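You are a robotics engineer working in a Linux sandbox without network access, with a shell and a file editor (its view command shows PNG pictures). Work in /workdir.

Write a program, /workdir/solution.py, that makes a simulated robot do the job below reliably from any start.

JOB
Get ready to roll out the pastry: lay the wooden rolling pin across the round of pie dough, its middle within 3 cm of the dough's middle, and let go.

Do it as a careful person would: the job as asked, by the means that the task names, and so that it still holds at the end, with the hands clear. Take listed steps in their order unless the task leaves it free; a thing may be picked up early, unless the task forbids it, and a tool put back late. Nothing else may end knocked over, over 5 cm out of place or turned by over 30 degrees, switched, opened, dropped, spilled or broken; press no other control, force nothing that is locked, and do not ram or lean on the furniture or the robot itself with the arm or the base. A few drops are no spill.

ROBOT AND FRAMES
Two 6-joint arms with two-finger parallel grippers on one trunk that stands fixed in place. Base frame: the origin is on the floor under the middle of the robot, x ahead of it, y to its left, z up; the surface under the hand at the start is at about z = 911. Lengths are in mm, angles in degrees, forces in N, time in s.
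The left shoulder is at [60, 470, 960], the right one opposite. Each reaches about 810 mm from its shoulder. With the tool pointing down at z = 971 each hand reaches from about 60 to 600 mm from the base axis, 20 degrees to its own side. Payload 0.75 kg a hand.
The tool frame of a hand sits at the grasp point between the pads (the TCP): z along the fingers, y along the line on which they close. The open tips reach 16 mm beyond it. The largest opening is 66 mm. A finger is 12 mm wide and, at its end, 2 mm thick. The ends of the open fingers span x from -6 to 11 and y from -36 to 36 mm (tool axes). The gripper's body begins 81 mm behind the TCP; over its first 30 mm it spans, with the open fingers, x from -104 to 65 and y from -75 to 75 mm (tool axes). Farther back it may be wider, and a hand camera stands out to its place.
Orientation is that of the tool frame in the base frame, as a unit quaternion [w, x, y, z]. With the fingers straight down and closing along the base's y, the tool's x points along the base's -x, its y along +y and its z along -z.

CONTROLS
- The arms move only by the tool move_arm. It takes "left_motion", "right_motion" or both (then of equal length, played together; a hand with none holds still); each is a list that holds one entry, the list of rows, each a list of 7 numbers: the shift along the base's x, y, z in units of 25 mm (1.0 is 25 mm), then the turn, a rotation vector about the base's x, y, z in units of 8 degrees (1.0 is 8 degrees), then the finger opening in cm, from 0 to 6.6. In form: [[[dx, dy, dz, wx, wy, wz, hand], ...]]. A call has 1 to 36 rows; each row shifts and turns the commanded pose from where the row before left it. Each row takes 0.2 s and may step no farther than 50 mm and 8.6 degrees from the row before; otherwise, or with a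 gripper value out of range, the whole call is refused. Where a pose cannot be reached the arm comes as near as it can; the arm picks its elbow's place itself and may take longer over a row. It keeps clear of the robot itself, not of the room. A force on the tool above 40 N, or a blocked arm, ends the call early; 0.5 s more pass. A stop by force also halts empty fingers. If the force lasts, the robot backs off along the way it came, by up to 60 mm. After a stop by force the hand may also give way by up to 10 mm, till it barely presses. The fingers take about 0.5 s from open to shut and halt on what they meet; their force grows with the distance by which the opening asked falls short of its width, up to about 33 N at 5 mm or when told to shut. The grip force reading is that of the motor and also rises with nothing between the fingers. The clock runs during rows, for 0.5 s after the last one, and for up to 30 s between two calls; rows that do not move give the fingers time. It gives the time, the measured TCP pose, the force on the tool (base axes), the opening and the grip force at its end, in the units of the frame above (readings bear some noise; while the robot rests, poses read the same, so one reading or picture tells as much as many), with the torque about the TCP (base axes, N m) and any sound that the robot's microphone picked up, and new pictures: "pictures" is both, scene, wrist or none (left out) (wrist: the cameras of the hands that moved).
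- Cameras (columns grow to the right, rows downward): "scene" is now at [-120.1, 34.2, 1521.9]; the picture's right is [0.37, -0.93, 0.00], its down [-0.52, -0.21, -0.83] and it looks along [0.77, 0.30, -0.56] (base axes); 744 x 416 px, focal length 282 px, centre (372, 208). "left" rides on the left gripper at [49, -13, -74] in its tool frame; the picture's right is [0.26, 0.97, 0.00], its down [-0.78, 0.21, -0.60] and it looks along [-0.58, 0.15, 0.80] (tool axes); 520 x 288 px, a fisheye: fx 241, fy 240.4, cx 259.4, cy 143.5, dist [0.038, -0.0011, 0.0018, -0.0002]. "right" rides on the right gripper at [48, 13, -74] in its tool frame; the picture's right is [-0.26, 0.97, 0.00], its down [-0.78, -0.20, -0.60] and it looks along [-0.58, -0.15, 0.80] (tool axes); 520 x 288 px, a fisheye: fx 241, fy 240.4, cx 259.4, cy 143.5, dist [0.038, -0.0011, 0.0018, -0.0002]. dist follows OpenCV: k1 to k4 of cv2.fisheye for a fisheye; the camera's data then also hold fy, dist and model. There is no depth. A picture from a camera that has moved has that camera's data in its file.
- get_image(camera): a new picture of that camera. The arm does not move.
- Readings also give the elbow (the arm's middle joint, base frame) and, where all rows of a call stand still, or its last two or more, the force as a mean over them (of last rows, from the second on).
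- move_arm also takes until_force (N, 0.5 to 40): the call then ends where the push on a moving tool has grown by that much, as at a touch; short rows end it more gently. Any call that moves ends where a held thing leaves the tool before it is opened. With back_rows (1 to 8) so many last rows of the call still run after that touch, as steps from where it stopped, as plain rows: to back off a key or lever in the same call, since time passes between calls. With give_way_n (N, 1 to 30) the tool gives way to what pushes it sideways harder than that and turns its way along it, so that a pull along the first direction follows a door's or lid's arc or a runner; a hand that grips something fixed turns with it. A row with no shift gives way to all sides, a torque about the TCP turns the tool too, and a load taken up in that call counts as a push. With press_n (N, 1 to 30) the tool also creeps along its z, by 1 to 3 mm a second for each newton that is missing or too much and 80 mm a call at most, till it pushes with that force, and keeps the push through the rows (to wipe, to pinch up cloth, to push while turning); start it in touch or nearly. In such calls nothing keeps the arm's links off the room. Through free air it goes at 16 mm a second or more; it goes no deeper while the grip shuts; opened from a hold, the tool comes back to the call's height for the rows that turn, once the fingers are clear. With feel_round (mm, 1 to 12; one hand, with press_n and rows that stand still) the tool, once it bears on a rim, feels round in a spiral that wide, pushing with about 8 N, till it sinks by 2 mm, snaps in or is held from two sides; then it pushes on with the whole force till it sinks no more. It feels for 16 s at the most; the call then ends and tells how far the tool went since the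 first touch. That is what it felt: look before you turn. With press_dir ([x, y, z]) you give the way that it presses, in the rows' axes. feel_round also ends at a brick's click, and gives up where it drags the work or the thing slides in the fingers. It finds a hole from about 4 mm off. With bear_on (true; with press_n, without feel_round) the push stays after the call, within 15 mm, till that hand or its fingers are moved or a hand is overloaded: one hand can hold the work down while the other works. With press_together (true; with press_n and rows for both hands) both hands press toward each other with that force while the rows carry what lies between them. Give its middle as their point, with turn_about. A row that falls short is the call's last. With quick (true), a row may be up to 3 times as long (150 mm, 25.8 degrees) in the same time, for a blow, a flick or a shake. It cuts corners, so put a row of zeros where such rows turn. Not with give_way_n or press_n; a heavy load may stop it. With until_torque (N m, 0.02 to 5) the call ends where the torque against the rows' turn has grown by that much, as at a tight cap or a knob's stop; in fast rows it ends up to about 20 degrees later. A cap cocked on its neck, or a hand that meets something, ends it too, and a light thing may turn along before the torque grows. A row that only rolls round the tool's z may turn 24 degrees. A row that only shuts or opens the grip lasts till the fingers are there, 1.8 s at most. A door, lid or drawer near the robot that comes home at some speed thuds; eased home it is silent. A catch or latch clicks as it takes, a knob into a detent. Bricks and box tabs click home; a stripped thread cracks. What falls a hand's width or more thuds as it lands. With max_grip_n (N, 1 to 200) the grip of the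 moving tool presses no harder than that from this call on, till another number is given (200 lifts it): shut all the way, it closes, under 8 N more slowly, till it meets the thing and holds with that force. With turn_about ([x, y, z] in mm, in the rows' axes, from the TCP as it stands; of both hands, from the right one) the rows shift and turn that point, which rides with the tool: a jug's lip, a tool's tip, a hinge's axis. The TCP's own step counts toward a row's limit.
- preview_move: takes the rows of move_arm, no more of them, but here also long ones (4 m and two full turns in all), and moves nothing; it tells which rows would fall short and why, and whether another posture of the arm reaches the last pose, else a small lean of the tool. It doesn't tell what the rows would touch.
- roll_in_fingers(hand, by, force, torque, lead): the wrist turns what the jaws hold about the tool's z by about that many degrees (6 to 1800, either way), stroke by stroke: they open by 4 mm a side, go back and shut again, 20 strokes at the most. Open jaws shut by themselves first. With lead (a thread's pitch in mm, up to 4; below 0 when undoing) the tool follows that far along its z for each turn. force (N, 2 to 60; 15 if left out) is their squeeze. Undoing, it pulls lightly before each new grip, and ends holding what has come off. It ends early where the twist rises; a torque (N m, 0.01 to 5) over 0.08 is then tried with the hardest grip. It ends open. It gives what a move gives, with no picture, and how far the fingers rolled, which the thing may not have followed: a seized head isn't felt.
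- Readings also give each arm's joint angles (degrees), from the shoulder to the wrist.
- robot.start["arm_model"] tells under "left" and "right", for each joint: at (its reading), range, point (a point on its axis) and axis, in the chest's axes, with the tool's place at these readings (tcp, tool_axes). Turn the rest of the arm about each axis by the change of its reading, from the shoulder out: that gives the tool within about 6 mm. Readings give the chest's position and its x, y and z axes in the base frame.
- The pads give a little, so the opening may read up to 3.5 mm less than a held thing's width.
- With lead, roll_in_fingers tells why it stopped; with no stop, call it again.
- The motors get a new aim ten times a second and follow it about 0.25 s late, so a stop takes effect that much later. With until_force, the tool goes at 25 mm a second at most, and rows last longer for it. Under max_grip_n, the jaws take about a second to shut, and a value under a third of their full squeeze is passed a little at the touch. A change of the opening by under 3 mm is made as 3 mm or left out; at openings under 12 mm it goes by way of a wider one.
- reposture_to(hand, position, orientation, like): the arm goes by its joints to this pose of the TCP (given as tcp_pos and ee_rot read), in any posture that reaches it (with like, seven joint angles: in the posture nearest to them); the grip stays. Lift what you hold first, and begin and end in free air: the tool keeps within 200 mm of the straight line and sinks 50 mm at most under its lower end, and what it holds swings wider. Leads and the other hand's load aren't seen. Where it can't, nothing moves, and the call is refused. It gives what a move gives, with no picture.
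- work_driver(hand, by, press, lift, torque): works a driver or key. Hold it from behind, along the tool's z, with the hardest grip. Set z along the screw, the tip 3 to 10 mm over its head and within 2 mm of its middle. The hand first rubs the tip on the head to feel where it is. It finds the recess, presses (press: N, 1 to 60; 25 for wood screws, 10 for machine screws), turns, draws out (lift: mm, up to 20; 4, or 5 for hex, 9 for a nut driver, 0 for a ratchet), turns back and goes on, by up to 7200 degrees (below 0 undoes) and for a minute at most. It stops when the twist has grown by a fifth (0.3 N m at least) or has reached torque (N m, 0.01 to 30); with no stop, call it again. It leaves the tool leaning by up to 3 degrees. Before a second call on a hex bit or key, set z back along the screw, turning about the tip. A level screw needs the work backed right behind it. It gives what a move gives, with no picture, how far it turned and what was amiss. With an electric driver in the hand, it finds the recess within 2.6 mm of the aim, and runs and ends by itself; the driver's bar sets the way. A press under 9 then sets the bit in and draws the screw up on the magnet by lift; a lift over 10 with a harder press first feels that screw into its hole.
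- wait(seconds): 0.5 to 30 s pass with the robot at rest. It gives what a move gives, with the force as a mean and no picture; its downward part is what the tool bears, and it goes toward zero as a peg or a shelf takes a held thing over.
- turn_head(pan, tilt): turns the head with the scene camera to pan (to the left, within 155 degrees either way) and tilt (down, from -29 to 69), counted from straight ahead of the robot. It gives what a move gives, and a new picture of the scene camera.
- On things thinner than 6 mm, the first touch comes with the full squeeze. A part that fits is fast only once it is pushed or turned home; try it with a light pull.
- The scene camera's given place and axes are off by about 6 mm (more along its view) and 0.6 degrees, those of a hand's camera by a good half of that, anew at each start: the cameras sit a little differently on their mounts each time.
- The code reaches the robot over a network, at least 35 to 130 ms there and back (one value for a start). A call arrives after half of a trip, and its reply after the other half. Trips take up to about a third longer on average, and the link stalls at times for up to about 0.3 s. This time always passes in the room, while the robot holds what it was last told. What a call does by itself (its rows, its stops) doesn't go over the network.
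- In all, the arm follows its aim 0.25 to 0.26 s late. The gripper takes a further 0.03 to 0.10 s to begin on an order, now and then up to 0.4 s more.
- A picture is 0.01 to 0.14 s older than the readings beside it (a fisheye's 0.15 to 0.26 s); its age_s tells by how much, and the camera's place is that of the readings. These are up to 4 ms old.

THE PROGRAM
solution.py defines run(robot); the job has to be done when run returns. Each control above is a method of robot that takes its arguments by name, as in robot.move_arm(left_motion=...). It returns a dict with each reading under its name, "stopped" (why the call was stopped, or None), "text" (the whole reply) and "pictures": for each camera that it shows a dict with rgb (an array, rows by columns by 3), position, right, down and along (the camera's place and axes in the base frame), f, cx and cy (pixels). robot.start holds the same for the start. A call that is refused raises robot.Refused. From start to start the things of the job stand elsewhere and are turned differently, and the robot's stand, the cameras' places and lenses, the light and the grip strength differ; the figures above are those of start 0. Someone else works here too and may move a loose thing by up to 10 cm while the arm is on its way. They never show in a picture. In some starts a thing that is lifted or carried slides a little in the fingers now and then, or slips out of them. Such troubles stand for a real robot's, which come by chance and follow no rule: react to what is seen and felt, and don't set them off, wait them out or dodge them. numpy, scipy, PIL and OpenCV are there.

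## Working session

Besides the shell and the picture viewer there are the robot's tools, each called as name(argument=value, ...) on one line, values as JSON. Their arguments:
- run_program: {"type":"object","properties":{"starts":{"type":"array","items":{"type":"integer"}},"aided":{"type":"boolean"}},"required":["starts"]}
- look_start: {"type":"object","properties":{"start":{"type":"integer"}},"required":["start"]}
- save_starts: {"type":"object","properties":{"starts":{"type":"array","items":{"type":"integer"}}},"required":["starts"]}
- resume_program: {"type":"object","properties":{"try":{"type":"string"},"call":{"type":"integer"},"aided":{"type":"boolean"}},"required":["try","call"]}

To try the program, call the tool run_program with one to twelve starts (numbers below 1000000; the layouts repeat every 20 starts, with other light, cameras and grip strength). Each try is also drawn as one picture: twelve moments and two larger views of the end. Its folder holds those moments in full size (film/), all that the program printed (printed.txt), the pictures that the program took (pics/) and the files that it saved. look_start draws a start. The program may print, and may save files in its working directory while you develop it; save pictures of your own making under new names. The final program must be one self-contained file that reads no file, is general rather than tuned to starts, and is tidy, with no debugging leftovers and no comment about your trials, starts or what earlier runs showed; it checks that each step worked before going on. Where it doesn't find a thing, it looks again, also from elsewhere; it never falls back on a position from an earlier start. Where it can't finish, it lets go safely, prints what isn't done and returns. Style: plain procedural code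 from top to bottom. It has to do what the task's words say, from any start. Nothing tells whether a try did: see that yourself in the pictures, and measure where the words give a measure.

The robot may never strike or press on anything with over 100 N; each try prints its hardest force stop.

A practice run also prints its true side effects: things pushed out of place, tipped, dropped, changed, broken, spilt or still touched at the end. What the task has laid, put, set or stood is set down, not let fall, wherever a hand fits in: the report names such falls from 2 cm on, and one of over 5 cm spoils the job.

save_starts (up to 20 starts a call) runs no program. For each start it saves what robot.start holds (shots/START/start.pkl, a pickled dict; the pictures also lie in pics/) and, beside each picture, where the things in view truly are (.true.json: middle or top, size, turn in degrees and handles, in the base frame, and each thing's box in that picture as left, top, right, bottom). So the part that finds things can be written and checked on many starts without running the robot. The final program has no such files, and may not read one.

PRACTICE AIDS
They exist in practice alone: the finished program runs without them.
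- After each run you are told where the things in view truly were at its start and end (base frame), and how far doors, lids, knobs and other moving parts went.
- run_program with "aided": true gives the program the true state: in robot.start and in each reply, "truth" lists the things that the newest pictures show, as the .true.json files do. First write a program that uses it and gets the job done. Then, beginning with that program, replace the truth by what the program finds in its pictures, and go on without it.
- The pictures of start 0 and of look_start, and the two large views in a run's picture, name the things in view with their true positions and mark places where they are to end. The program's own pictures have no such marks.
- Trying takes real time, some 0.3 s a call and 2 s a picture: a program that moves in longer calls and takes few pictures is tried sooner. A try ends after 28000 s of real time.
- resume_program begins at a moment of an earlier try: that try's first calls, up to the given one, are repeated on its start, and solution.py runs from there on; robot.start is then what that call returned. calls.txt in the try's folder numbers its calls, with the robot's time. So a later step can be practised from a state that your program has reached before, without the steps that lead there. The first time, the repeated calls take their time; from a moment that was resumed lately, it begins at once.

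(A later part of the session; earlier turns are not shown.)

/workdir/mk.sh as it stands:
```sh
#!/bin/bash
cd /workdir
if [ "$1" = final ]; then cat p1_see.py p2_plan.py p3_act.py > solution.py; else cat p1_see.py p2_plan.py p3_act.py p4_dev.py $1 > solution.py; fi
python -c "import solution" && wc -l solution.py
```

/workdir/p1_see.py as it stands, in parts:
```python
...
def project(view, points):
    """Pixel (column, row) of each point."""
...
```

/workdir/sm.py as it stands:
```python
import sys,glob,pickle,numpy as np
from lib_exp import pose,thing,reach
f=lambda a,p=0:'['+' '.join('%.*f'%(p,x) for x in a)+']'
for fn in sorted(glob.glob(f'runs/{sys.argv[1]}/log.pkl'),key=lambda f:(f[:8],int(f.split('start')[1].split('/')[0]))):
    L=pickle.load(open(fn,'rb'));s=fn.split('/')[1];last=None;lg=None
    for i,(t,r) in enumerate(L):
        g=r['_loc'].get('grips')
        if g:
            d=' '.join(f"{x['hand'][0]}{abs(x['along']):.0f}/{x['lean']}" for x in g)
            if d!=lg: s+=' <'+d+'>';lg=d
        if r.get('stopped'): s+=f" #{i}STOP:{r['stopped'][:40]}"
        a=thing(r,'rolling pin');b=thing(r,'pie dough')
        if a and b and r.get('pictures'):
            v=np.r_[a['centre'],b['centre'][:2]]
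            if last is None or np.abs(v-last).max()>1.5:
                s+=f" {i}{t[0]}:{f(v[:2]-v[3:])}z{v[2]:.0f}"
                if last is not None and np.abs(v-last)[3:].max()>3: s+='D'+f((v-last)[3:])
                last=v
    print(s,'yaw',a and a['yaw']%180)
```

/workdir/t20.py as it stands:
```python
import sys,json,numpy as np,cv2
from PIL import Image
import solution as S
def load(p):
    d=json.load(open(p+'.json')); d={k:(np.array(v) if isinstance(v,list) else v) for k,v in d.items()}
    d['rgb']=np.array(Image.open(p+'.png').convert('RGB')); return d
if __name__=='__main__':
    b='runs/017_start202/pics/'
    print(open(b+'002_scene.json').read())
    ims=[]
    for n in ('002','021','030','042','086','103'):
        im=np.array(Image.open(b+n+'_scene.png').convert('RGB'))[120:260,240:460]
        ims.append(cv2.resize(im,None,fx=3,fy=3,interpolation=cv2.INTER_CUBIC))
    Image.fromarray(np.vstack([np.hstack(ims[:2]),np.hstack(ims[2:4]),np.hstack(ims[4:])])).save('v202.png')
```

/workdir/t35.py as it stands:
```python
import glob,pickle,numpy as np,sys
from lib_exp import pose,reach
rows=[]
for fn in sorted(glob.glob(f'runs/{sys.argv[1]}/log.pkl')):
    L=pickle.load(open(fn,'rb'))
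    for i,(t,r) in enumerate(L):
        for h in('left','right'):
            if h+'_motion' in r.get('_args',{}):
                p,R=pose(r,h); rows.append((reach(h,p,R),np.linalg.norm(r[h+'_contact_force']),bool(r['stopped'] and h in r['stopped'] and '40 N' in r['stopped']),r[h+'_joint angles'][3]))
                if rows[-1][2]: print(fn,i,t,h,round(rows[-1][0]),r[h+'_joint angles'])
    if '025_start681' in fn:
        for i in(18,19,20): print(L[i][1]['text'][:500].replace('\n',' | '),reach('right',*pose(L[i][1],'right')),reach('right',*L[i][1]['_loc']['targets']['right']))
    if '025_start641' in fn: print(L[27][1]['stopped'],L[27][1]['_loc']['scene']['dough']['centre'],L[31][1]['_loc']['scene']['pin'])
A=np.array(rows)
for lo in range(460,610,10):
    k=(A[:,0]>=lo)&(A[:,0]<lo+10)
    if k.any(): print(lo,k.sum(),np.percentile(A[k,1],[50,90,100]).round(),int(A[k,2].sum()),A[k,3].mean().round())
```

run_program(starts=[701,721,741,761,707,727,708,728,709,712,718,738], aided=true)

```text
start 701: the program ran to its end; ended at 57 s after 34 calls; force stops 0; side effects: none; picture: runs/027_start701/film.png
truly, at the start (base frame, mm): rolling pin middle [391.0, -6.0, 931.0], turned -90.0 degrees; pie dough middle [669.0, -50.0, 918.0]; front left hob knob middle [388.0, -528.0, 924.0], turned to 0.0 degrees (shut 0.0, open 180.0); oven mode dial middle [224.0, -462.0, 817.0], turned to 0.0 degrees (shut 0.0, open 270.0); baking unit top drawer middle [481.0, 140.0, 744.0], slid to 0.0 (shut 0.0, open 420.0)
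truly, at the end (base frame, mm): rolling pin middle [678.0, -47.0, 944.0], turned -84.0 degrees; pie dough middle [669.0, -50.0, 918.0]; front left hob knob middle [388.0, -528.0, 924.0], turned to 0.0 degrees (shut 0.0, open 180.0); back left hob knob middle [388.0, -618.0, 924.0], turned to 0.0 degrees (shut 0.0, open 180.0); back right hob knob middle [388.0, -708.0, 924.0], turned to 0.0 degrees (shut 0.0, open 180.0); cherry pie middle [575.0, 470.0, 939.0], turned -90.0 degrees; oven mode dial middle [224.0, -462.0, 817.0], turned to 0.0 degrees (shut 0.0, open 270.0); white pie dish middle [575.0, 470.0, 932.0], turned -90.0 degrees; hob grate middle [624.0, -484.0, 931.0], turned -90.0 degrees; front right hob knob middle [388.0, -798.0, 924.0], turned to 0.0 degrees (shut 0.0, open 180.0)
truly, parts that move: front left hob knob turns from 0 (shut) to 180 (open) degrees: 0 at the start, 0 to 0 on the way, 0 at the end; oven mode dial turns from 0 (shut) to 270 (open) degrees: 0 at the start, 0 to 0 on the way, 0 at the end; baking unit top drawer slides from 0 (shut) to 420 (open) mm: 0 at the start, 0 to 0 on the way, 0 at the end; back left hob knob turns from 0 (shut) to 180 (open) degrees: 0 at the start, 0 to 0 on the way, 0 at the end; back right hob knob turns from 0 (shut) to 180 (open) degrees: 0 at the start, 0 to 0 on the way, 0 at the end; front right hob knob turns from 0 (shut) to 180 (open) degrees: 0 at the start, 0 to 0 on the way, 0 at the end; baking unit middle drawer slides from 0 (shut) to 420 (open) mm: 0 at the start, 0 to 0 on the way, 0 at the end
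The pin lies across the dough, 8 mm from its middle.

start 721: the program ran to its end; ended at 59 s after 36 calls; force stops 0; side effects: none; picture: runs/027_start721/film.png
truly, at the start (base frame, mm): rolling pin middle [391.0, -6.0, 931.0], turned -90.0 degrees; pie dough middle [669.0, -50.0, 918.0]; front left hob knob middle [388.0, -528.0, 924.0], turned to 0.0 degrees (shut 0.0, open 180.0); baking unit top drawer middle [481.0, 140.0, 744.0], slid to 0.0 (shut 0.0, open 420.0); oven mode dial middle [224.0, -462.0, 817.0], turned to 0.0 degrees (shut 0.0, open 270.0)
truly, at the end (base frame, mm): rolling pin middle [675.0, -42.0, 945.0], turned -80.0 degrees; pie dough middle [669.0, -50.0, 918.0]; front left hob knob middle [388.0, -528.0, 924.0], turned to 0.0 degrees (shut 0.0, open 180.0); back left hob knob middle [388.0, -618.0, 924.0], turned to 0.0 degrees (shut 0.0, open 180.0); back right hob knob middle [388.0, -708.0, 924.0], turned to 0.0 degrees (shut 0.0, open 180.0); oven mode dial middle [224.0, -462.0, 817.0], turned to 0.0 degrees (shut 0.0, open 270.0); cherry pie middle [575.0, 470.0, 939.0], turned -90.0 degrees; white pie dish middle [575.0, 470.0, 932.0], turned -90.0 degrees; hob grate middle [624.0, -484.0, 931.0], turned -90.0 degrees; front right hob knob middle [388.0, -798.0, 924.0], turned to 0.0 degrees (shut 0.0, open 180.0); pastry strip middle [476.0, 797.0, 916.0]
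truly, parts that move: front left hob knob turns from 0 (shut) to 180 (open) degrees: 0 at the start, 0 to 0 on the way, 0 at the end; baking unit top drawer slides from 0 (shut) to 420 (open) mm: 0 at the start, 0 to 0 on the way, 0 at the end; oven mode dial turns from 0 (shut) to 270 (open) degrees: 0 at the start, 0 to 0 on the way, 0 at the end; back left hob knob turns from 0 (shut) to 180 (open) degrees: 0 at the start, 0 to 0 on the way, 0 at the end; back right hob knob turns from 0 (shut) to 180 (open) degrees: 0 at the start, 0 to 0 on the way, 0 at the end; front right hob knob turns from 0 (shut) to 180 (open) degrees: 0 at the start, 0 to 0 on the way, 0 at the end; baking unit middle drawer slides from 0 (shut) to 420 (open) mm: 0 at the start, 0 to 0 on the way, 0 at the end
The pin lies across the dough, 10 mm from its middle.

start 741: the program ran to its end; ended at 85 s after 50 calls; force stops 0; side effects: none; picture: runs/027_start741/film.png
truly, at the start (base frame, mm): rolling pin middle [391.0, -6.0, 931.0], turned -90.0 degrees; pie dough middle [669.0, -50.0, 918.0]; baking unit top drawer middle [481.0, 140.0, 744.0], slid to 0.0 (shut 0.0, open 420.0); oven mode dial middle [224.0, -462.0, 817.0], turned to 0.0 degrees (shut 0.0, open 270.0)
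truly, at the end (base frame, mm): rolling pin middle [663.0, -42.0, 943.0], turned -74.0 degrees; pie dough middle [668.0, -50.0, 918.0]; front left hob knob middle [388.0, -528.0, 924.0], turned to 0.0 degrees (shut 0.0, open 180.0); back left hob knob middle [388.0, -618.0, 924.0], turned to 0.0 degrees (shut 0.0, open 180.0); cherry pie middle [575.0, 470.0, 939.0], turned -90.0 degrees; back right hob knob middle [388.0, -708.0, 924.0], turned to 0.0 degrees (shut 0.0, open 180.0); white pie dish middle [575.0, 470.0, 932.0], turned -90.0 degrees; oven mode dial middle [224.0, -462.0, 817.0], turned to 0.0 degrees (shut 0.0, open 270.0); hob grate middle [623.0, -484.0, 931.0], turned -90.0 degrees; front right hob knob middle [388.0, -798.0, 924.0], turned to 0.0 degrees (shut 0.0, open 180.0)
truly, parts that move: baking unit top drawer slides from 0 (shut) to 420 (open) mm: 0 at the start, 0 to 0 on the way, 0 at the end; oven mode dial turns from 0 (shut) to 270 (open) degrees: 0 at the start, 0 to 0 on the way, 0 at the end; front left hob knob turns from 0 (shut) to 180 (open) degrees: 0 at the start, 0 to 0 on the way, 0 at the end; back left hob knob turns from 0 (shut) to 180 (open) degrees: 0 at the start, 0 to 0 on the way, 0 at the end; back right hob knob turns from 0 (shut) to 180 (open) degrees: 0 at the start, 0 to 0 on the way, 0 at the end; front right hob knob turns from 0 (shut) to 180 (open) degrees: 0 at the start, 0 to 0 on the way, 0 at the end; baking unit middle drawer slides from 0 (shut) to 420 (open) mm: 0 at the start, 0 to 0 on the way, 0 at the end
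The pin lies across the dough, 10 mm from its middle.

start 761: the program ran to its end; ended at 58 s after 34 calls; force stops 0; side effects: none; picture: runs/027_start761/film.png
truly, at the start (base frame, mm): rolling pin middle [391.0, -6.0, 931.0], turned -90.0 degrees; pie dough middle [669.0, -50.0, 918.0]; baking unit top drawer middle [481.0, 140.0, 744.0], slid to 0.0 (shut 0.0, open 420.0)
truly, at the end (base frame, mm): rolling pin middle [669.0, -52.0, 944.0], turned -72.0 degrees; pie dough middle [669.0, -50.0, 918.0]; front left hob knob middle [388.0, -528.0, 924.0], turned to 0.0 degrees (shut 0.0, open 180.0); back left hob knob middle [388.0, -618.0, 924.0], turned to 0.0 degrees (shut 0.0, open 180.0); cherry pie middle [575.0, 470.0, 939.0], turned -90.0 degrees; back right hob knob middle [388.0, -708.0, 924.0], turned to 0.0 degrees (shut 0.0, open 180.0); white pie dish middle [575.0, 470.0, 932.0], turned -90.0 degrees; oven mode dial middle [224.0, -462.0, 817.0], turned to 0.0 degrees (shut 0.0, open 270.0); hob grate middle [624.0, -484.0, 931.0], turned -90.0 degrees; front right hob knob middle [388.0, -798.0, 924.0], turned to 0.0 degrees (shut 0.0, open 180.0)
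truly, parts that move: baking unit top drawer slides from 0 (shut) to 420 (open) mm: 0 at the start, 0 to 0 on the way, 0 at the end; front left hob knob turns from 0 (shut) to 180 (open) degrees: 0 at the start, 0 to 0 on the way, 0 at the end; back left hob knob turns from 0 (shut) to 180 (open) degrees: 0 at the start, 0 to 0 on the way, 0 at the end; back right hob knob turns from 0 (shut) to 180 (open) degrees: 0 at the start, 0 to 0 on the way, 0 at the end; oven mode dial turns from 0 (shut) to 270 (open) degrees: 0 at the start, 0 to 0 on the way, 0 at the end; front right hob knob turns from 0 (shut) to 180 (open) degrees: 0 at the start, 0 to 0 on the way, 0 at the end; baking unit middle drawer slides from 0 (shut) to 420 (open) mm: 0 at the start, 0 to 0 on the way, 0 at the end
The pin lies across the dough, 2 mm from its middle.

start 707: the program ran to its end; ended at 64 s after 37 calls; force stops 0; side effects: none; picture: runs/027_start707/film.png
truly, at the start (base frame, mm): rolling pin middle [300.0, 161.0, 931.0], turned -90.0 degrees; pie dough middle [599.0, 116.0, 918.0]; front left hob knob middle [388.0, -328.0, 924.0], turned to 0.0 degrees (shut 0.0, open 180.0); oven mode dial middle [224.0, -262.0, 817.0], turned to 0.0 degrees (shut 0.0, open 270.0); baking unit top drawer middle [481.0, 340.0, 744.0], slid to 0.0 (shut 0.0, open 420.0); cherry pie middle [435.0, 631.0, 939.0], turned -90.0 degrees; back left hob knob middle [388.0, -418.0, 924.0], turned to 0.0 degrees (shut 0.0, open 180.0); white pie dish middle [435.0, 631.0, 932.0], turned -90.0 degrees; hob grate middle [624.0, -284.0, 931.0], turned -90.0 degrees
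truly, at the end (base frame, mm): rolling pin middle [606.0, 114.0, 944.0], turned -128.0 degrees; pie dough middle [599.0, 116.0, 918.0]; back right hob knob middle [388.0, -508.0, 924.0], turned to 0.0 degrees (shut 0.0, open 180.0); back left hob knob middle [388.0, -418.0, 924.0], turned to 0.0 degrees (shut 0.0, open 180.0); front right hob knob middle [388.0, -598.0, 924.0], turned to 0.0 degrees (shut 0.0, open 180.0); front left hob knob middle [388.0, -328.0, 924.0], turned to 0.0 degrees (shut 0.0, open 180.0); cherry pie middle [435.0, 631.0, 939.0], turned -90.0 degrees; white pie dish middle [435.0, 631.0, 932.0], turned -90.0 degrees; oven temperature dial middle [224.0, -602.0, 817.0], turned to 0.0 degrees (shut 0.0, open 260.0); oven mode dial middle [224.0, -262.0, 817.0], turned to 0.0 degrees (shut 0.0, open 270.0); hob grate middle [624.0, -642.0, 931.0], turned -90.0 degrees; hob grate middle [624.0, -284.0, 931.0], turned -90.0 degrees
truly, parts that move: front left hob knob turns from 0 (shut) to 180 (open) degrees: 0 at the start, 0 to 0 on the way, 0 at the end; oven mode dial turns from 0 (shut) to 270 (open) degrees: 0 at the start, 0 to 0 on the way, 0 at the end; baking unit top drawer slides from 0 (shut) to 420 (open) mm: 0 at the start, 0 to 0 on the way, 0 at the end; back left hob knob turns from 0 (shut) to 180 (open) degrees: 0 at the start, 0 to 0 on the way, 0 at the end; back right hob knob turns from 0 (shut) to 180 (open) degrees: 0 at the start, 0 to 0 on the way, 0 at the end; front right hob knob turns from 0 (shut) to 180 (open) degrees: 0 at the start, 0 to 0 on the way, 0 at the end; oven temperature dial turns from 0 (shut) to 260 (open) degrees: 0 at the start, 0 to 0 on the way, 0 at the end
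The pin lies across the dough, 11 mm from its middle.

start 727: the program ran to its end; ended at 81 s after 48 calls; force stops 0; side effects: none; picture: runs/027_start727/film.png
truly, at the start (base frame, mm): rolling pin middle [300.0, 161.0, 931.0], turned -90.0 degrees; pie dough middle [599.0, 116.0, 918.0]; back right hob knob middle [388.0, -508.0, 924.0], turned to 0.0 degrees (shut 0.0, open 180.0); back left hob knob middle [388.0, -418.0, 924.0], turned to 0.0 degrees (shut 0.0, open 180.0); front right hob knob middle [388.0, -598.0, 924.0], turned to 0.0 degrees (shut 0.0, open 180.0); front left hob knob middle [388.0, -328.0, 924.0], turned to 0.0 degrees (shut 0.0, open 180.0); oven temperature dial middle [224.0, -602.0, 817.0], turned to 0.0 degrees (shut 0.0, open 260.0); oven mode dial middle [224.0, -262.0, 817.0], turned to 0.0 degrees (shut 0.0, open 270.0); hob grate middle [624.0, -642.0, 931.0], turned -90.0 degrees; cherry pie middle [435.0, 631.0, 939.0], turned -90.0 degrees; hob grate middle [624.0, -284.0, 931.0], turned -90.0 degrees; white pie dish middle [435.0, 631.0, 932.0], turned -90.0 degrees
truly, at the end (base frame, mm): rolling pin middle [591.0, 117.0, 945.0], turned -132.0 degrees; pie dough middle [599.0, 116.0, 918.0]; back right hob knob middle [388.0, -508.0, 924.0], turned to 0.0 degrees (shut 0.0, open 180.0); back left hob knob middle [388.0, -418.0, 924.0], turned to 0.0 degrees (shut 0.0, open 180.0); front right hob knob middle [388.0, -598.0, 924.0], turned to 0.0 degrees (shut 0.0, open 180.0); front left hob knob middle [388.0, -328.0, 924.0], turned to 0.0 degrees (shut 0.0, open 180.0); cherry pie middle [435.0, 631.0, 939.0], turned -90.0 degrees; white pie dish middle [435.0, 631.0, 932.0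], turned -90.0 degrees; oven temperature dial middle [224.0, -602.0, 817.0], turned to 0.0 degrees (shut 0.0, open 260.0); oven mode dial middle [224.0, -262.0, 817.0], turned to 0.0 degrees (shut 0.0, open 270.0); hob grate middle [624.0, -642.0, 931.0], turned -90.0 degrees; hob grate middle [624.0, -284.0, 931.0], turned -90.0 degrees
truly, parts that move: back right hob knob turns from 0 (shut) to 180 (open) degrees: 0 at the start, 0 to 0 on the way, 0 at the end; back left hob knob turns from 0 (shut) to 180 (open) degrees: 0 at the start, 0 to 0 on the way, 0 at the end; front right hob knob turns from 0 (shut) to 180 (open) degrees: 0 at the start, 0 to 0 on the way, 0 at the end; front left hob knob turns from 0 (shut) to 180 (open) degrees: 0 at the start, 0 to 0 on the way, 0 at the end; oven temperature dial turns from 0 (shut) to 260 (open) degrees: 0 at the start, 0 to 0 on the way, 0 at the end; oven mode dial turns from 0 (shut) to 270 (open) degrees: 0 at the start, 0 to 0 on the way, 0 at the end; baking unit top drawer slides from 0 (shut) to 420 (open) mm: 0 at the start, 0 to 0 on the way, 0 at the end
The pin lies across the dough, 4 mm from its middle.

start 708: the program ran to its end; ended at 59 s after 38 calls; force stops 0; side effects: none; picture: runs/027_start708/film.png
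truly, at the start (base frame, mm): rolling pin middle [425.0, 84.0, 931.0], turned -90.0 degrees; pie dough middle [587.0, 179.0, 918.0]; front left hob knob middle [388.0, -428.0, 924.0], turned to 0.0 degrees (shut 0.0, open 180.0); back left hob knob middle [388.0, -518.0, 924.0], turned to 0.0 degrees (shut 0.0, open 180.0); back right hob knob middle [388.0, -608.0, 924.0], turned to 0.0 degrees (shut 0.0, open 180.0); front right hob knob middle [388.0, -698.0, 924.0], turned to 0.0 degrees (shut 0.0, open 180.0); oven mode dial middle [224.0, -362.0, 817.0], turned to 0.0 degrees (shut 0.0, open 270.0); hob grate middle [624.0, -384.0, 931.0], turned -90.0 degrees; oven temperature dial middle [224.0, -702.0, 817.0], turned to 0.0 degrees (shut 0.0, open 260.0); baking unit top drawer middle [481.0, 240.0, 744.0], slid to 0.0 (shut 0.0, open 420.0)
truly, at the end (base frame, mm): rolling pin middle [599.0, 188.0, 944.0], turned -105.0 degrees; pie dough middle [587.0, 179.0, 918.0]; front left hob knob middle [388.0, -428.0, 924.0], turned to 0.0 degrees (shut 0.0, open 180.0); back left hob knob middle [388.0, -518.0, 924.0], turned to 0.0 degrees (shut 0.0, open 180.0); back right hob knob middle [388.0, -608.0, 924.0], turned to 0.0 degrees (shut 0.0, open 180.0); cherry pie middle [486.0, 570.0, 939.0], turned -90.0 degrees; white pie dish middle [486.0, 570.0, 932.0], turned -90.0 degrees; front right hob knob middle [388.0, -698.0, 924.0], turned to 0.0 degrees (shut 0.0, open 180.0); oven mode dial middle [224.0, -362.0, 817.0], turned to 0.0 degrees (shut 0.0, open 270.0); hob grate middle [624.0, -384.0, 931.0], turned -90.0 degrees; oven temperature dial middle [224.0, -702.0, 817.0], turned to 0.0 degrees (shut 0.0, open 260.0)
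truly, parts that move: front left hob knob turns from 0 (shut) to 180 (open) degrees: 0 at the start, 0 to 0 on the way, 0 at the end; back left hob knob turns from 0 (shut) to 180 (open) degrees: 0 at the start, 0 to 0 on the way, 0 at the end; back right hob knob turns from 0 (shut) to 180 (open) degrees: 0 at the start, 0 to 0 on the way, 0 at the end; front right hob knob turns from 0 (shut) to 180 (open) degrees: 0 at the start, 0 to 0 on the way, 0 at the end; oven mode dial turns from 0 (shut) to 270 (open) degrees: 0 at the start, 0 to 0 on the way, 0 at the end; oven temperature dial turns from 0 (shut) to 260 (open) degrees: 0 at the start, 0 to 0 on the way, 0 at the end; baking unit top drawer slides from 0 (shut) to 420 (open) mm: 0 at the start, 0 to 0 on the way, 0 at the end; baking unit middle drawer slides from 0 (shut) to 420 (open) mm: 0 at the start, 0 to 0 on the way, 0 at the end
The pin lies across the dough, 12 mm from its middle.

start 728: the program ran to its end; ended at 62 s after 36 calls; force stops 0; side effects: none; picture: runs/027_start728/film.png
truly, at the start (base frame, mm): rolling pin middle [425.0, 84.0, 931.0], turned -90.0 degrees; pie dough middle [587.0, 179.0, 918.0]; cherry pie middle [486.0, 570.0, 939.0], turned -90.0 degrees; white pie dish middle [486.0, 570.0, 932.0], turned -90.0 degrees; baking unit top drawer middle [481.0, 240.0, 744.0], slid to 0.0 (shut 0.0, open 420.0); oven mode dial middle [224.0, -362.0, 817.0], turned to 0.0 degrees (shut 0.0, open 270.0); front left hob knob middle [388.0, -428.0, 924.0], turned to 0.0 degrees (shut 0.0, open 180.0)
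truly, at the end (base frame, mm): rolling pin middle [591.0, 185.0, 945.0], turned -101.0 degrees; pie dough middle [587.0, 179.0, 918.0]; front left hob knob middle [388.0, -428.0, 924.0], turned to 0.0 degrees (shut 0.0, open 180.0); back left hob knob middle [388.0, -518.0, 924.0], turned to 0.0 degrees (shut 0.0, open 180.0); back right hob knob middle [388.0, -608.0, 924.0], turned to 0.0 degrees (shut 0.0, open 180.0); cherry pie middle [486.0, 570.0, 939.0], turned -90.0 degrees; white pie dish middle [486.0, 570.0, 932.0], turned -90.0 degrees; front right hob knob middle [388.0, -698.0, 924.0], turned to 0.0 degrees (shut 0.0, open 180.0); oven mode dial middle [224.0, -362.0, 817.0], turned to 0.0 degrees (shut 0.0, open 270.0); hob grate middle [623.0, -384.0, 931.0], turned -90.0 degrees; oven temperature dial middle [224.0, -702.0, 817.0], turned to 0.0 degrees (shut 0.0, open 260.0)
truly, parts that move: baking unit top drawer slides from 0 (shut) to 420 (open) mm: 0 at the start, 0 to 0 on the way, 0 at the end; oven mode dial turns from 0 (shut) to 270 (open) degrees: 0 at the start, 0 to 0 on the way, 0 at the end; front left hob knob turns from 0 (shut) to 180 (open) degrees: 0 at the start, 0 to 0 on the way, 0 at the end; back left hob knob turns from 0 (shut) to 180 (open) degrees: 0 at the start, 0 to 0 on the way, 0 at the end; back right hob knob turns from 0 (shut) to 180 (open) degrees: 0 at the start, 0 to 0 on the way, 0 at the end; front right hob knob turns from 0 (shut) to 180 (open) degrees: 0 at the start, 0 to 0 on the way, 0 at the end; oven temperature dial turns from 0 (shut) to 260 (open) degrees: 0 at the start, 0 to 0 on the way, 0 at the end; baking unit middle drawer slides from 0 (shut) to 420 (open) mm: 0 at the start, 0 to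 0 on the way, 0 at the end
The pin lies across the dough, 6 mm from its middle.

start 709: the program ran to its end; ended at 65 s after 39 calls; force stops 0; side effects: none; picture: runs/027_start709/film.png
truly, at the start (base frame, mm): rolling pin middle [327.0, 148.0, 931.0], turned -90.0 degrees; pie dough middle [563.0, 89.0, 918.0]; front left hob knob middle [388.0, -378.0, 924.0], turned to 0.0 degrees (shut 0.0, open 180.0); oven mode dial middle [224.0, -312.0, 817.0], turned to 0.0 degrees (shut 0.0, open 270.0)
truly, at the end (base frame, mm): rolling pin middle [576.0, 96.0, 944.0], turned -128.0 degrees; pie dough middle [563.0, 88.0, 918.0]; back left hob knob middle [388.0, -468.0, 924.0], turned to 0.0 degrees (shut 0.0, open 180.0); back right hob knob middle [388.0, -558.0, 924.0], turned to 0.0 degrees (shut 0.0, open 180.0); front left hob knob middle [388.0, -378.0, 924.0], turned to 0.0 degrees (shut 0.0, open 180.0); cherry pie middle [377.0, 620.0, 939.0], turned -90.0 degrees; white pie dish middle [377.0, 620.0, 932.0], turned -90.0 degrees; front right hob knob middle [388.0, -648.0, 924.0], turned to 0.0 degrees (shut 0.0, open 180.0); oven mode dial middle [224.0, -312.0, 817.0], turned to 0.0 degrees (shut 0.0, open 270.0); oven temperature dial middle [224.0, -652.0, 817.0], turned to 0.0 degrees (shut 0.0, open 260.0); flour bowl middle [622.0, 580.0, 944.0], turned -90.0 degrees; hob grate middle [624.0, -334.0, 931.0], turned -90.0 degrees
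truly, parts that move: front left hob knob turns from 0 (shut) to 180 (open) degrees: 0 at the start, 0 to 0 on the way, 0 at the end; oven mode dial turns from 0 (shut) to 270 (open) degrees: 0 at the start, 0 to 0 on the way, 0 at the end; back left hob knob turns from 0 (shut) to 180 (open) degrees: 0 at the start, 0 to 0 on the way, 0 at the end; back right hob knob turns from 0 (shut) to 180 (open) degrees: 0 at the start, 0 to 0 on the way, 0 at the end; front right hob knob turns from 0 (shut) to 180 (open) degrees: 0 at the start, 0 to 0 on the way, 0 at the end; oven temperature dial turns from 0 (shut) to 260 (open) degrees: 0 at the start, 0 to 0 on the way, 0 at the end; baking unit top drawer slides from 0 (shut) to 420 (open) mm: 0 at the start, 0 to 0 on the way, 0 at the end
The pin lies across the dough, 13 mm from its middle.

start 712: the program ran to its end; ended at 59 s after 40 calls; force stops 0; side effects: none; picture: runs/027_start712/film.png
truly, at the start (base frame, mm): rolling pin middle [347.0, 84.0, 931.0], turned -90.0 degrees; pie dough middle [533.0, 183.0, 918.0]; front left hob knob middle [388.0, -478.0, 924.0], turned to 0.0 degrees (shut 0.0, open 180.0); back left hob knob middle [388.0, -568.0, 924.0], turned to 0.0 degrees (shut 0.0, open 180.0); back right hob knob middle [388.0, -658.0, 924.0], turned to 0.0 degrees (shut 0.0, open 180.0); cherry pie middle [490.0, 520.0, 939.0], turned -90.0 degrees; oven mode dial middle [224.0, -412.0, 817.0], turned to 0.0 degrees (shut 0.0, open 270.0); white pie dish middle [490.0, 520.0, 932.0], turned -90.0 degrees; front right hob knob middle [388.0, -748.0, 924.0], turned to 0.0 degrees (shut 0.0, open 180.0); hob grate middle [624.0, -434.0, 931.0], turned -90.0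 degrees; baking unit top drawer middle [481.0, 190.0, 744.0], slid to 0.0 (shut 0.0, open 420.0); oven temperature dial middle [224.0, -752.0, 817.0], turned to 0.0 degrees (shut 0.0, open 260.0)
truly, at the end (base frame, mm): rolling pin middle [535.0, 182.0, 944.0], turned -51.0 degrees; pie dough middle [534.0, 183.0, 918.0]; front left hob knob middle [388.0, -478.0, 924.0], turned to 0.0 degrees (shut 0.0, open 180.0); back left hob knob middle [388.0, -568.0, 924.0], turned to 0.0 degrees (shut 0.0, open 180.0); cherry pie middle [490.0, 520.0, 939.0], turned -90.0 degrees; back right hob knob middle [388.0, -658.0, 924.0], turned to 0.0 degrees (shut 0.0, open 180.0); white pie dish middle [490.0, 520.0, 932.0], turned -90.0 degrees; oven mode dial middle [224.0, -412.0, 817.0], turned to 0.0 degrees (shut 0.0, open 270.0); front right hob knob middle [388.0, -748.0, 924.0], turned to 0.0 degrees (shut 0.0, open 180.0); hob grate middle [624.0, -434.0, 931.0], turned -90.0 degrees; oven temperature dial middle [224.0, -752.0, 817.0], turned to 0.0 degrees (shut 0.0, open 260.0)
truly, parts that move: front left hob knob turns from 0 (shut) to 180 (open) degrees: 0 at the start, 0 to 0 on the way, 0 at the end; back left hob knob turns from 0 (shut) to 180 (open) degrees: 0 at the start, 0 to 0 on the way, 0 at the end; back right hob knob turns from 0 (shut) to 180 (open) degrees: 0 at the start, 0 to 0 on the way, 0 at the end; oven mode dial turns from 0 (shut) to 270 (open) degrees: 0 at the start, 0 to 0 on the way, 0 at the end; front right hob knob turns from 0 (shut) to 180 (open) degrees: 0 at the start, 0 to 0 on the way, 0 at the end; baking unit top drawer slides from 0 (shut) to 420 (open) mm: 0 at the start, 0 to 0 on the way, 0 at the end; oven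 temperature dial turns from 0 (shut) to 260 (open) degrees: 0 at the start, 0 to 0 on the way, 0 at the end
The pin lies across the dough, 4 mm from its middle.

start 718: the program ran to its end; ended at 63 s after 38 calls; force stops 0; side effects: none; picture: runs/027_start718/film.png
truly, at the start (base frame, mm): rolling pin middle [394.0, 172.0, 931.0], turned -90.0 degrees; pie dough middle [565.0, 20.0, 918.0]; cherry pie middle [431.0, 570.0, 939.0], turned -90.0 degrees; white pie dish middle [431.0, 570.0, 932.0], turned -90.0 degrees; oven mode dial middle [274.0, -362.0, 817.0], turned to 0.0 degrees (shut 0.0, open 270.0); baking unit top drawer middle [531.0, 240.0, 744.0], slid to 0.0 (shut 0.0, open 420.0); front left hob knob middle [438.0, -428.0, 924.0], turned to 0.0 degrees (shut 0.0, open 180.0)
truly, at the end (base frame, mm): rolling pin middle [559.0, 23.0, 944.0], turned -134.0 degrees; pie dough middle [565.0, 20.0, 918.0]; cherry pie middle [431.0, 570.0, 939.0], turned -90.0 degrees; back left hob knob middle [438.0, -518.0, 924.0], turned to 0.0 degrees (shut 0.0, open 180.0); front left hob knob middle [438.0, -428.0, 924.0], turned to 0.0 degrees (shut 0.0, open 180.0); white pie dish middle [431.0, 570.0, 932.0], turned -90.0 degrees; back right hob knob middle [438.0, -608.0, 924.0], turned to 0.0 degrees (shut 0.0, open 180.0); front right hob knob middle [438.0, -698.0, 924.0], turned to 0.0 degrees (shut 0.0, open 180.0); oven mode dial middle [274.0, -362.0, 817.0], turned to 0.0 degrees (shut 0.0, open 270.0); oven temperature dial middle [274.0, -702.0, 817.0], turned to 0.0 degrees (shut 0.0, open 260.0); hob grate middle [674.0, -384.0, 931.0], turned -90.0 degrees; flour bowl middle [676.0, 530.0, 944.0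], turned -90.0 degrees
truly, parts that move: oven mode dial turns from 0 (shut) to 270 (open) degrees: 0 at the start, 0 to 0 on the way, 0 at the end; baking unit top drawer slides from 0 (shut) to 420 (open) mm: 0 at the start, 0 to 0 on the way, 0 at the end; front left hob knob turns from 0 (shut) to 180 (open) degrees: 0 at the start, 0 to 0 on the way, 0 at the end; back left hob knob turns from 0 (shut) to 180 (open) degrees: 0 at the start, 0 to 0 on the way, 0 at the end; back right hob knob turns from 0 (shut) to 180 (open) degrees: 0 at the start, 0 to 0 on the way, 0 at the end; front right hob knob turns from 0 (shut) to 180 (open) degrees: 0 at the start, 0 to 0 on the way, 0 at the end; oven temperature dial turns from 0 (shut) to 260 (open) degrees: 0 at the start, 0 to 0 on the way, 0 at the end
The pin lies across the dough, 5 mm from its middle.

start 738: the program ran to its end; ended at 64 s after 41 calls; force stops 0; side effects: none; picture: runs/027_start738/film.png
truly, at the start (base frame, mm): rolling pin middle [394.0, 172.0, 931.0], turned -90.0 degrees; pie dough middle [565.0, 20.0, 918.0]; cherry pie middle [431.0, 570.0, 939.0], turned -90.0 degrees; white pie dish middle [431.0, 570.0, 932.0], turned -90.0 degrees; oven mode dial middle [274.0, -362.0, 817.0], turned to 0.0 degrees (shut 0.0, open 270.0); baking unit top drawer middle [531.0, 240.0, 744.0], slid to 0.0 (shut 0.0, open 420.0); front left hob knob middle [438.0, -428.0, 924.0], turned to 0.0 degrees (shut 0.0, open 180.0)
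truly, at the end (base frame, mm): rolling pin middle [568.0, 17.0, 945.0], turned -128.0 degrees; pie dough middle [565.0, 20.0, 918.0]; front left hob knob middle [438.0, -428.0, 924.0], turned to 0.0 degrees (shut 0.0, open 180.0); back left hob knob middle [438.0, -518.0, 924.0], turned to 0.0 degrees (shut 0.0, open 180.0); cherry pie middle [431.0, 570.0, 939.0], turned -90.0 degrees; white pie dish middle [431.0, 570.0, 932.0], turned -90.0 degrees; back right hob knob middle [438.0, -608.0, 924.0], turned to 0.0 degrees (shut 0.0, open 180.0); front right hob knob middle [438.0, -698.0, 924.0], turned to 0.0 degrees (shut 0.0, open 180.0); oven mode dial middle [274.0, -362.0, 817.0], turned to 0.0 degrees (shut 0.0, open 270.0); oven temperature dial middle [274.0, -702.0, 817.0], turned to 0.0 degrees (shut 0.0, open 260.0); hob grate middle [674.0, -384.0, 931.0], turned -90.0 degrees
truly, parts that move: oven mode dial turns from 0 (shut) to 270 (open) degrees: 0 at the start, 0 to 0 on the way, 0 at the end; baking unit top drawer slides from 0 (shut) to 420 (open) mm: 0 at the start, 0 to 0 on the way, 0 at the end; front left hob knob turns from 0 (shut) to 180 (open) degrees: 0 at the start, 0 to 0 on the way, 0 at the end; back left hob knob turns from 0 (shut) to 180 (open) degrees: 0 at the start, 0 to 0 on the way, 0 at the end; back right hob knob turns from 0 (shut) to 180 (open) degrees: 0 at the start, 0 to 0 on the way, 0 at the end; front right hob knob turns from 0 (shut) to 180 (open) degrees: 0 at the start, 0 to 0 on the way, 0 at the end; oven temperature dial turns from 0 (shut) to 260 (open) degrees: 0 at the start, 0 to 0 on the way, 0 at the end
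The pin lies across the dough, 4 mm from its middle.
```

```bash
cd /workdir && ./mk.sh final; python sm.py '027*' | cut -c1-260; python t35.py '027*' | tail -5
```

```text
773 solution.py
027_start701 0s:[-278 44]z931 <l195/20 r195/10> 14l:[-279 45]z970 22l:[7 4]z969 26l:[9 2]z945 yaw 96.0
027_start707 0s:[-299 45]z931 <l135/0 r195/28> 16l:[-299 46]z970 25l:[4 -2]z968 29l:[7 -2]z945 yaw 52.0
027_start708 0s:[-162 -95]z931 <l135/0 r195/28> #9STOP:stopped in row 2 (left hand): the force  18l:[-160 -94]z971 26l:[8 7]z970 30l:[11 8]z945 yaw 75.0
027_start709 0s:[-236 59]z931 <l135/0 r195/20> 18l:[-234 59]z972 26l:[4 6]z978 31l:[8 6]z949 32l:[11 7]z944 39s:[13 8]z944 yaw 52.0
027_start712 0s:[-186 -99]z931 <l0/20> 19l:[-186 -99]z965 28l:[0 0]z971 32l:[1 -1]z945 yaw 129.0
027_start718 0s:[-171 152]z931 <l135/0 r195/28> 18l:[-171 153]z972 25l:[-9 2]z972 29l:[-5 3]z944 yaw 46.0
027_start721 0s:[-278 44]z931 <l195/10 r195/10> 15l:[-277 43]z970 23l:[4 8]z970 27l:[6 8]z945 yaw 100.0
027_start727 0s:[-299 45]z931 <l135/0 r195/28> 15l:[-300 44]z969 24l:[9 -9]z967 28l:[10 -9]z944 36l:[-8 4]z970 40l:[-8 1]z946 yaw 48.0
027_start728 0s:[-162 -95]z931 <l135/0 r195/20> 15l:[-161 -95]z974 23l:[1 3]z972 28l:[4 6]z945 yaw 79.0
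027_start738 0s:[-171 152]z931 <l135/0 r195/20> 20l:[-171 153]z971 29l:[0 -3]z978 33l:[2 -4]z948 34l:[3 -4]z945 yaw 52.0
027_start741 0s:[-278 44]z931 <l195/20 r195/10> 14l:[-278 42]z971 23l:[6 8]z968 27l:[10 6]z946 37l:[-7 9]z973 42l:[-5 7]z944 yaw 106.0
027_start761 0s:[-278 44]z931 <l195/10 r195/10> 14l:[-277 47]z967 22l:[-2 -1]z967 26l:[1 -2]z945 yaw 108.0
520 61 [18. 25. 27.] 0 71.0
530 74 [11. 26. 28.] 0 67.0
540 48 [11. 27. 31.] 0 63.0
550 45 [ 9. 26. 31.] 0 59.0
560 3 [26. 27. 28.] 0 54.0
```

```bash
cd /workdir && python tr.py 027_start709 25 34 | cut -c1-200; python tr.py 027_start738 28 35 | cut -c1-200; python - <<'EOF'
from t20 import *
import pickle
ims=[]
for fn,i in (('027_start709',31),('027_start738',33)):
    L=pickle.load(open(f'runs/{fn}/log.pkl','rb')); pic={k:(np.array(v) if isinstance(v,list) else v) for k,v in L[i][1]['pictures']['scene'].items()}
    print([o for o in L[i][1]['truth'] if o['name']=='rolling pin'])
    c=S.project(pic,np.array([500,30,940.])).astype(int)
    im=(255*(pic['rgb']/255)**0.7).astype(np.uint8)[c[1]-75:c[1]+75,c[0]-110:c[0]+130]
    ims.append(cv2.resize(im,None,fx=3,fy=3,interpolation=cv2.INTER_CUBIC))
Image.fromarray(np.hstack(ims)).save('v709.png')
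EOF
```

```text
   GRIPS l s135 l0 sh[15 0 4] tu[-0 -1 2] r s-195 l20 sh[7 0 6] tu[2 -4 4]
25 37.6 lay_pin/carry_pin/carry_to/mov |l [644 197 978] e[2 2 1] F[-16 8 -2] o38 |r [431 -62 978] e[-1 3 -1] F[-13 -20 -5] o34
26  lay_pin/carry_pin/head_view PIN[567 95 978] y52 t46 D[563 89]
27 41.6 lay_pin/set_down/hold_still |l [647 198 968] F[5 2 4] o38 |r [435 -62 955] F[-3 0 4] o34
28 45.2 lay_pin/set_down/hold_still |l [647 198 965] F[5 2 4] o38 |r [437 -63 944] F[-2 2 5] o34
29 48.7 lay_pin/set_down/hold_still |l [646 198 960] F[4 1 4] o38 |r [438 -64 933] F[-0 2 5] o34
30 52.3 lay_pin/set_down/hold_still |l [646 198 960] F[6 2 4] o38 |r [438 -64 931] F[-2 3 5] o34
31  lay_pin/head_view PIN[571 95 949] y53 t47 D[563 89]
32 54.3 let_go/hold_still |l [646 198 960] F[8 -2 2] o52 |r [442 -66 937] F[-6 -10 9] o51 PIN[574 95 944] y52 t45 D[563 88]
33 55.1 let_go/move |l [642 193 961] e[-4 -6 -13] F[-11 6 -5] o52 |r [442 -66 938] e[-0 -0 -13] F[-1 -9 -1] o52
34 56.1 let_go/move |l [638 199 962] e[-0 -5 -11] F[22 -8 -1] o52 |r [433 -64 938] e[2 1 -10] F[11 14 -4] o52
   GRIPS l s135 l0 sh[-2 0 4] tu[-0 -5 -1] r s-195 l20 sh[2 -0 5] tu[0 -2 1]
28 40.6 lay_pin/carry_pin/carry_to/mov |l [651 126 980] e[-3 -2 2] F[-22 12 -3] o37 |r [438 -141 979] e[0 1 1] F[-8 -8 -0] o36
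29  lay_pin/carry_pin/head_view PIN[565 17 978] y52 t54 D[565 20]
30 44.6 lay_pin/set_down/hold_still |l [653 127 970] F[6 -0 6] o37 |r [441 -141 959] F[-2 2 4] o36
31 48.2 lay_pin/set_down/hold_still |l [653 127 959] F[7 0 5] o36 |r [443 -142 940] F[-2 1 8] o36
32 51.7 lay_pin/set_down/hold_still |l [653 127 957] F[9 0 6] o36 |r [443 -142 940] F[-3 -2 6] o36
33  lay_pin/head_view PIN[567 16 948] y53 t55 D[565 20]
34 53.3 let_go/hold_still |l [649 120 957] F[4 -2 5] o52 |r [443 -142 940] F[-2 -1 6] o52 PIN[568 16 945] y52 t53 D[565 20]
35 54.0 let_go/move |l [646 122 954] e[-3 1 -17] F[-14 8 -6] o52 |r [443 -142 940] e[-0 0 -14] F[1 1 -5] o51
[{'name': 'rolling pin', 'centre': [571.0, 95.0, 949.0], 'size': [500.0, 41.0, 41.0], 'yaw': -127.0, 'tilt': 47, 'foot_top_z': [905.0, 993.0]}]
[{'name': 'rolling pin', 'centre': [567.0, 16.0, 948.0], 'size': [500.0, 41.0, 41.0], 'yaw': -127.0, 'tilt': 55, 'foot_top_z': [906.0, 991.0]}]
```

View /workdir/v709.png

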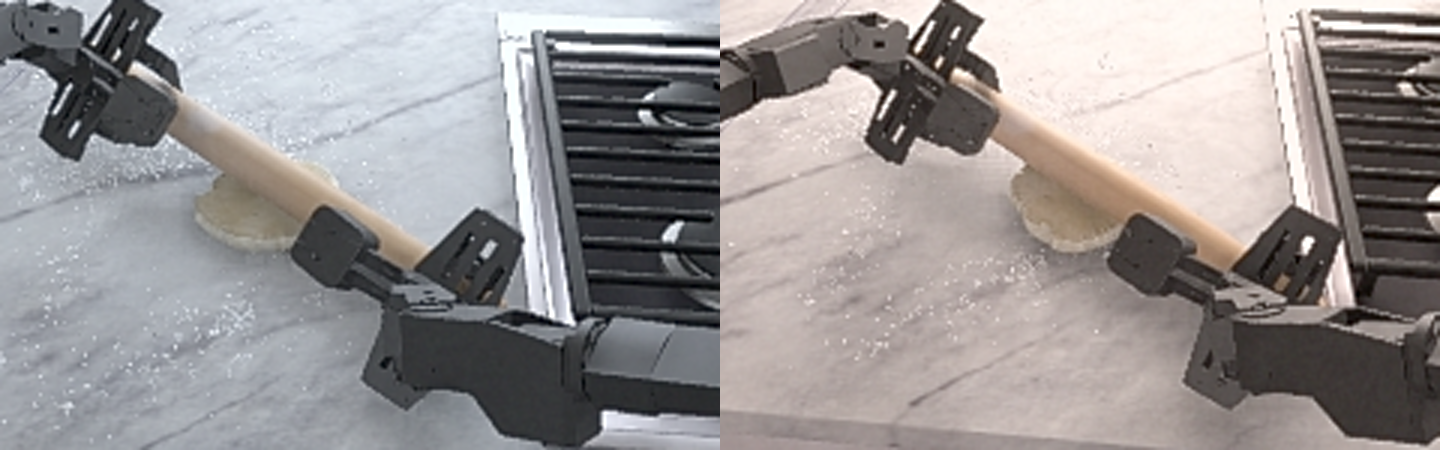

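```bash
cd /workdir && ./mk.sh final && cmp solution.py good_v5.py; awk 'length>110' solution.py; diff good_v3.py solution.py | grep '^>' | cut -c3-; python -m pyflakes solution.py 2>&1 | head -3
```

```text
773 solution.py
DOUGH_Z = COUNTER_Z + 9.0
LEAVE_WITHIN = 22.0
IMPOSSIBLE = 1e5
    """The pin slid along its axis to match those of its ends that can be seen.
    It may look a little longer or shorter than it is."""
    slides, stretches = np.arange(-130, 130.1, 0.5), np.arange(-10, 11.0)[:, None]
    score = (np.interp(high + slides + stretches, along + 0.5, total)
             - np.interp(low + slides - stretches, along + 0.5, total))
    score = gaussian_filter1d(score, 4.0) - 0.08 * np.abs(slides) - 0.25 * np.abs(stretches)
    best = score.max(axis=0).argmax()
def hand_cost(room, grip, pin, spare_reach=0.0):
    cost = excess(reach, 525, 15) + excess(reach + spare_reach, 555, 3) + IMPOSSIBLE * (reach > LONGEST_REACH)
        point = position - grip["shift"] + rotation.apply(corner)
    """All the ways the pin could lie on the dough, and the cost of each. Lying
    a little off the middle pays only where room or reach is short."""
    ring = [(np.cos(angle), np.sin(angle), 0) for angle in np.radians(np.arange(0, 360, 45))]
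    offsets = np.vstack([np.zeros(3), 8 * np.array(ring), 16 * np.array(ring)])
    grid = np.meshgrid(np.arange(-90, 91, 3.0), np.arange(-50, 21, 5.0), np.arange(len(offsets)))
    turns, rolls, offsets = grid[0].ravel(), grid[1].ravel(), offsets[grid[2].ravel()]
    centres = at_height(dough, ON_DOUGH_Z)["centre"] + offsets
    free = pin_clearance(room, centres, yaws)
    cost = cost + (np.linalg.norm(offsets, axis=1) / 2.7) ** 2
    cost = cost + excess(-free, -45, 6) + IMPOSSIBLE * (free < 0)
    return {"centre": centres, "yaw": yaws, "pitch": 0.0, "roll": rolls}, cost
    best_cost, best = IMPOSSIBLE, None
        # The dough may lie farther off than the head camera tells, so some reach is spared.
        laying = [np.array([hand_cost(room, grip, goals, spare_reach=8) + (grip["lean"] / 18) ** 2
                            for grip in grips]) for grips in choices]
    if cost[best] >= IMPOSSIBLE:
    return dict(goals, **{name: goals[name][best] for name in ("centre", "yaw", "roll")})
def plan_path(room, grips, pin, goal):
    """Poses on a bent way to above the goal that stays in the arms' reach and keeps
    the pin's ends off everything: low if there is such a way, else over the dishes."""
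    bends = np.array(list(itertools.product(aside, aside, np.arange(-21, 22, 7), [0, -10])))
    x, y, yaw, roll = ways.reshape(-1, 4).T
    poses = {"centre": np.c_[x, y, np.full_like(x, ON_DOUGH_Z)], "yaw": yaw, "roll": roll}
    cost = excess(-free, -45, 6) + sum(hand_cost(room, grip, poses) for grip in grips).reshape(free.shape)
    best = (cost.mean(axis=1) + lengths[:, -1] / 36).argmin()
    for count in range(5):
        if count > 0 and np.linalg.norm(dough["centre"] - scene["dough"]["centre"]) < 5:
        scene["dough"] = dough
        path = plan_path(scene["room"], grips, scene["pin"], goal)
        if off_centre(scene) < LET_GO_WITHIN or np.linalg.norm(error) < 5:
            break
python3.13: No module named pyflakes
```

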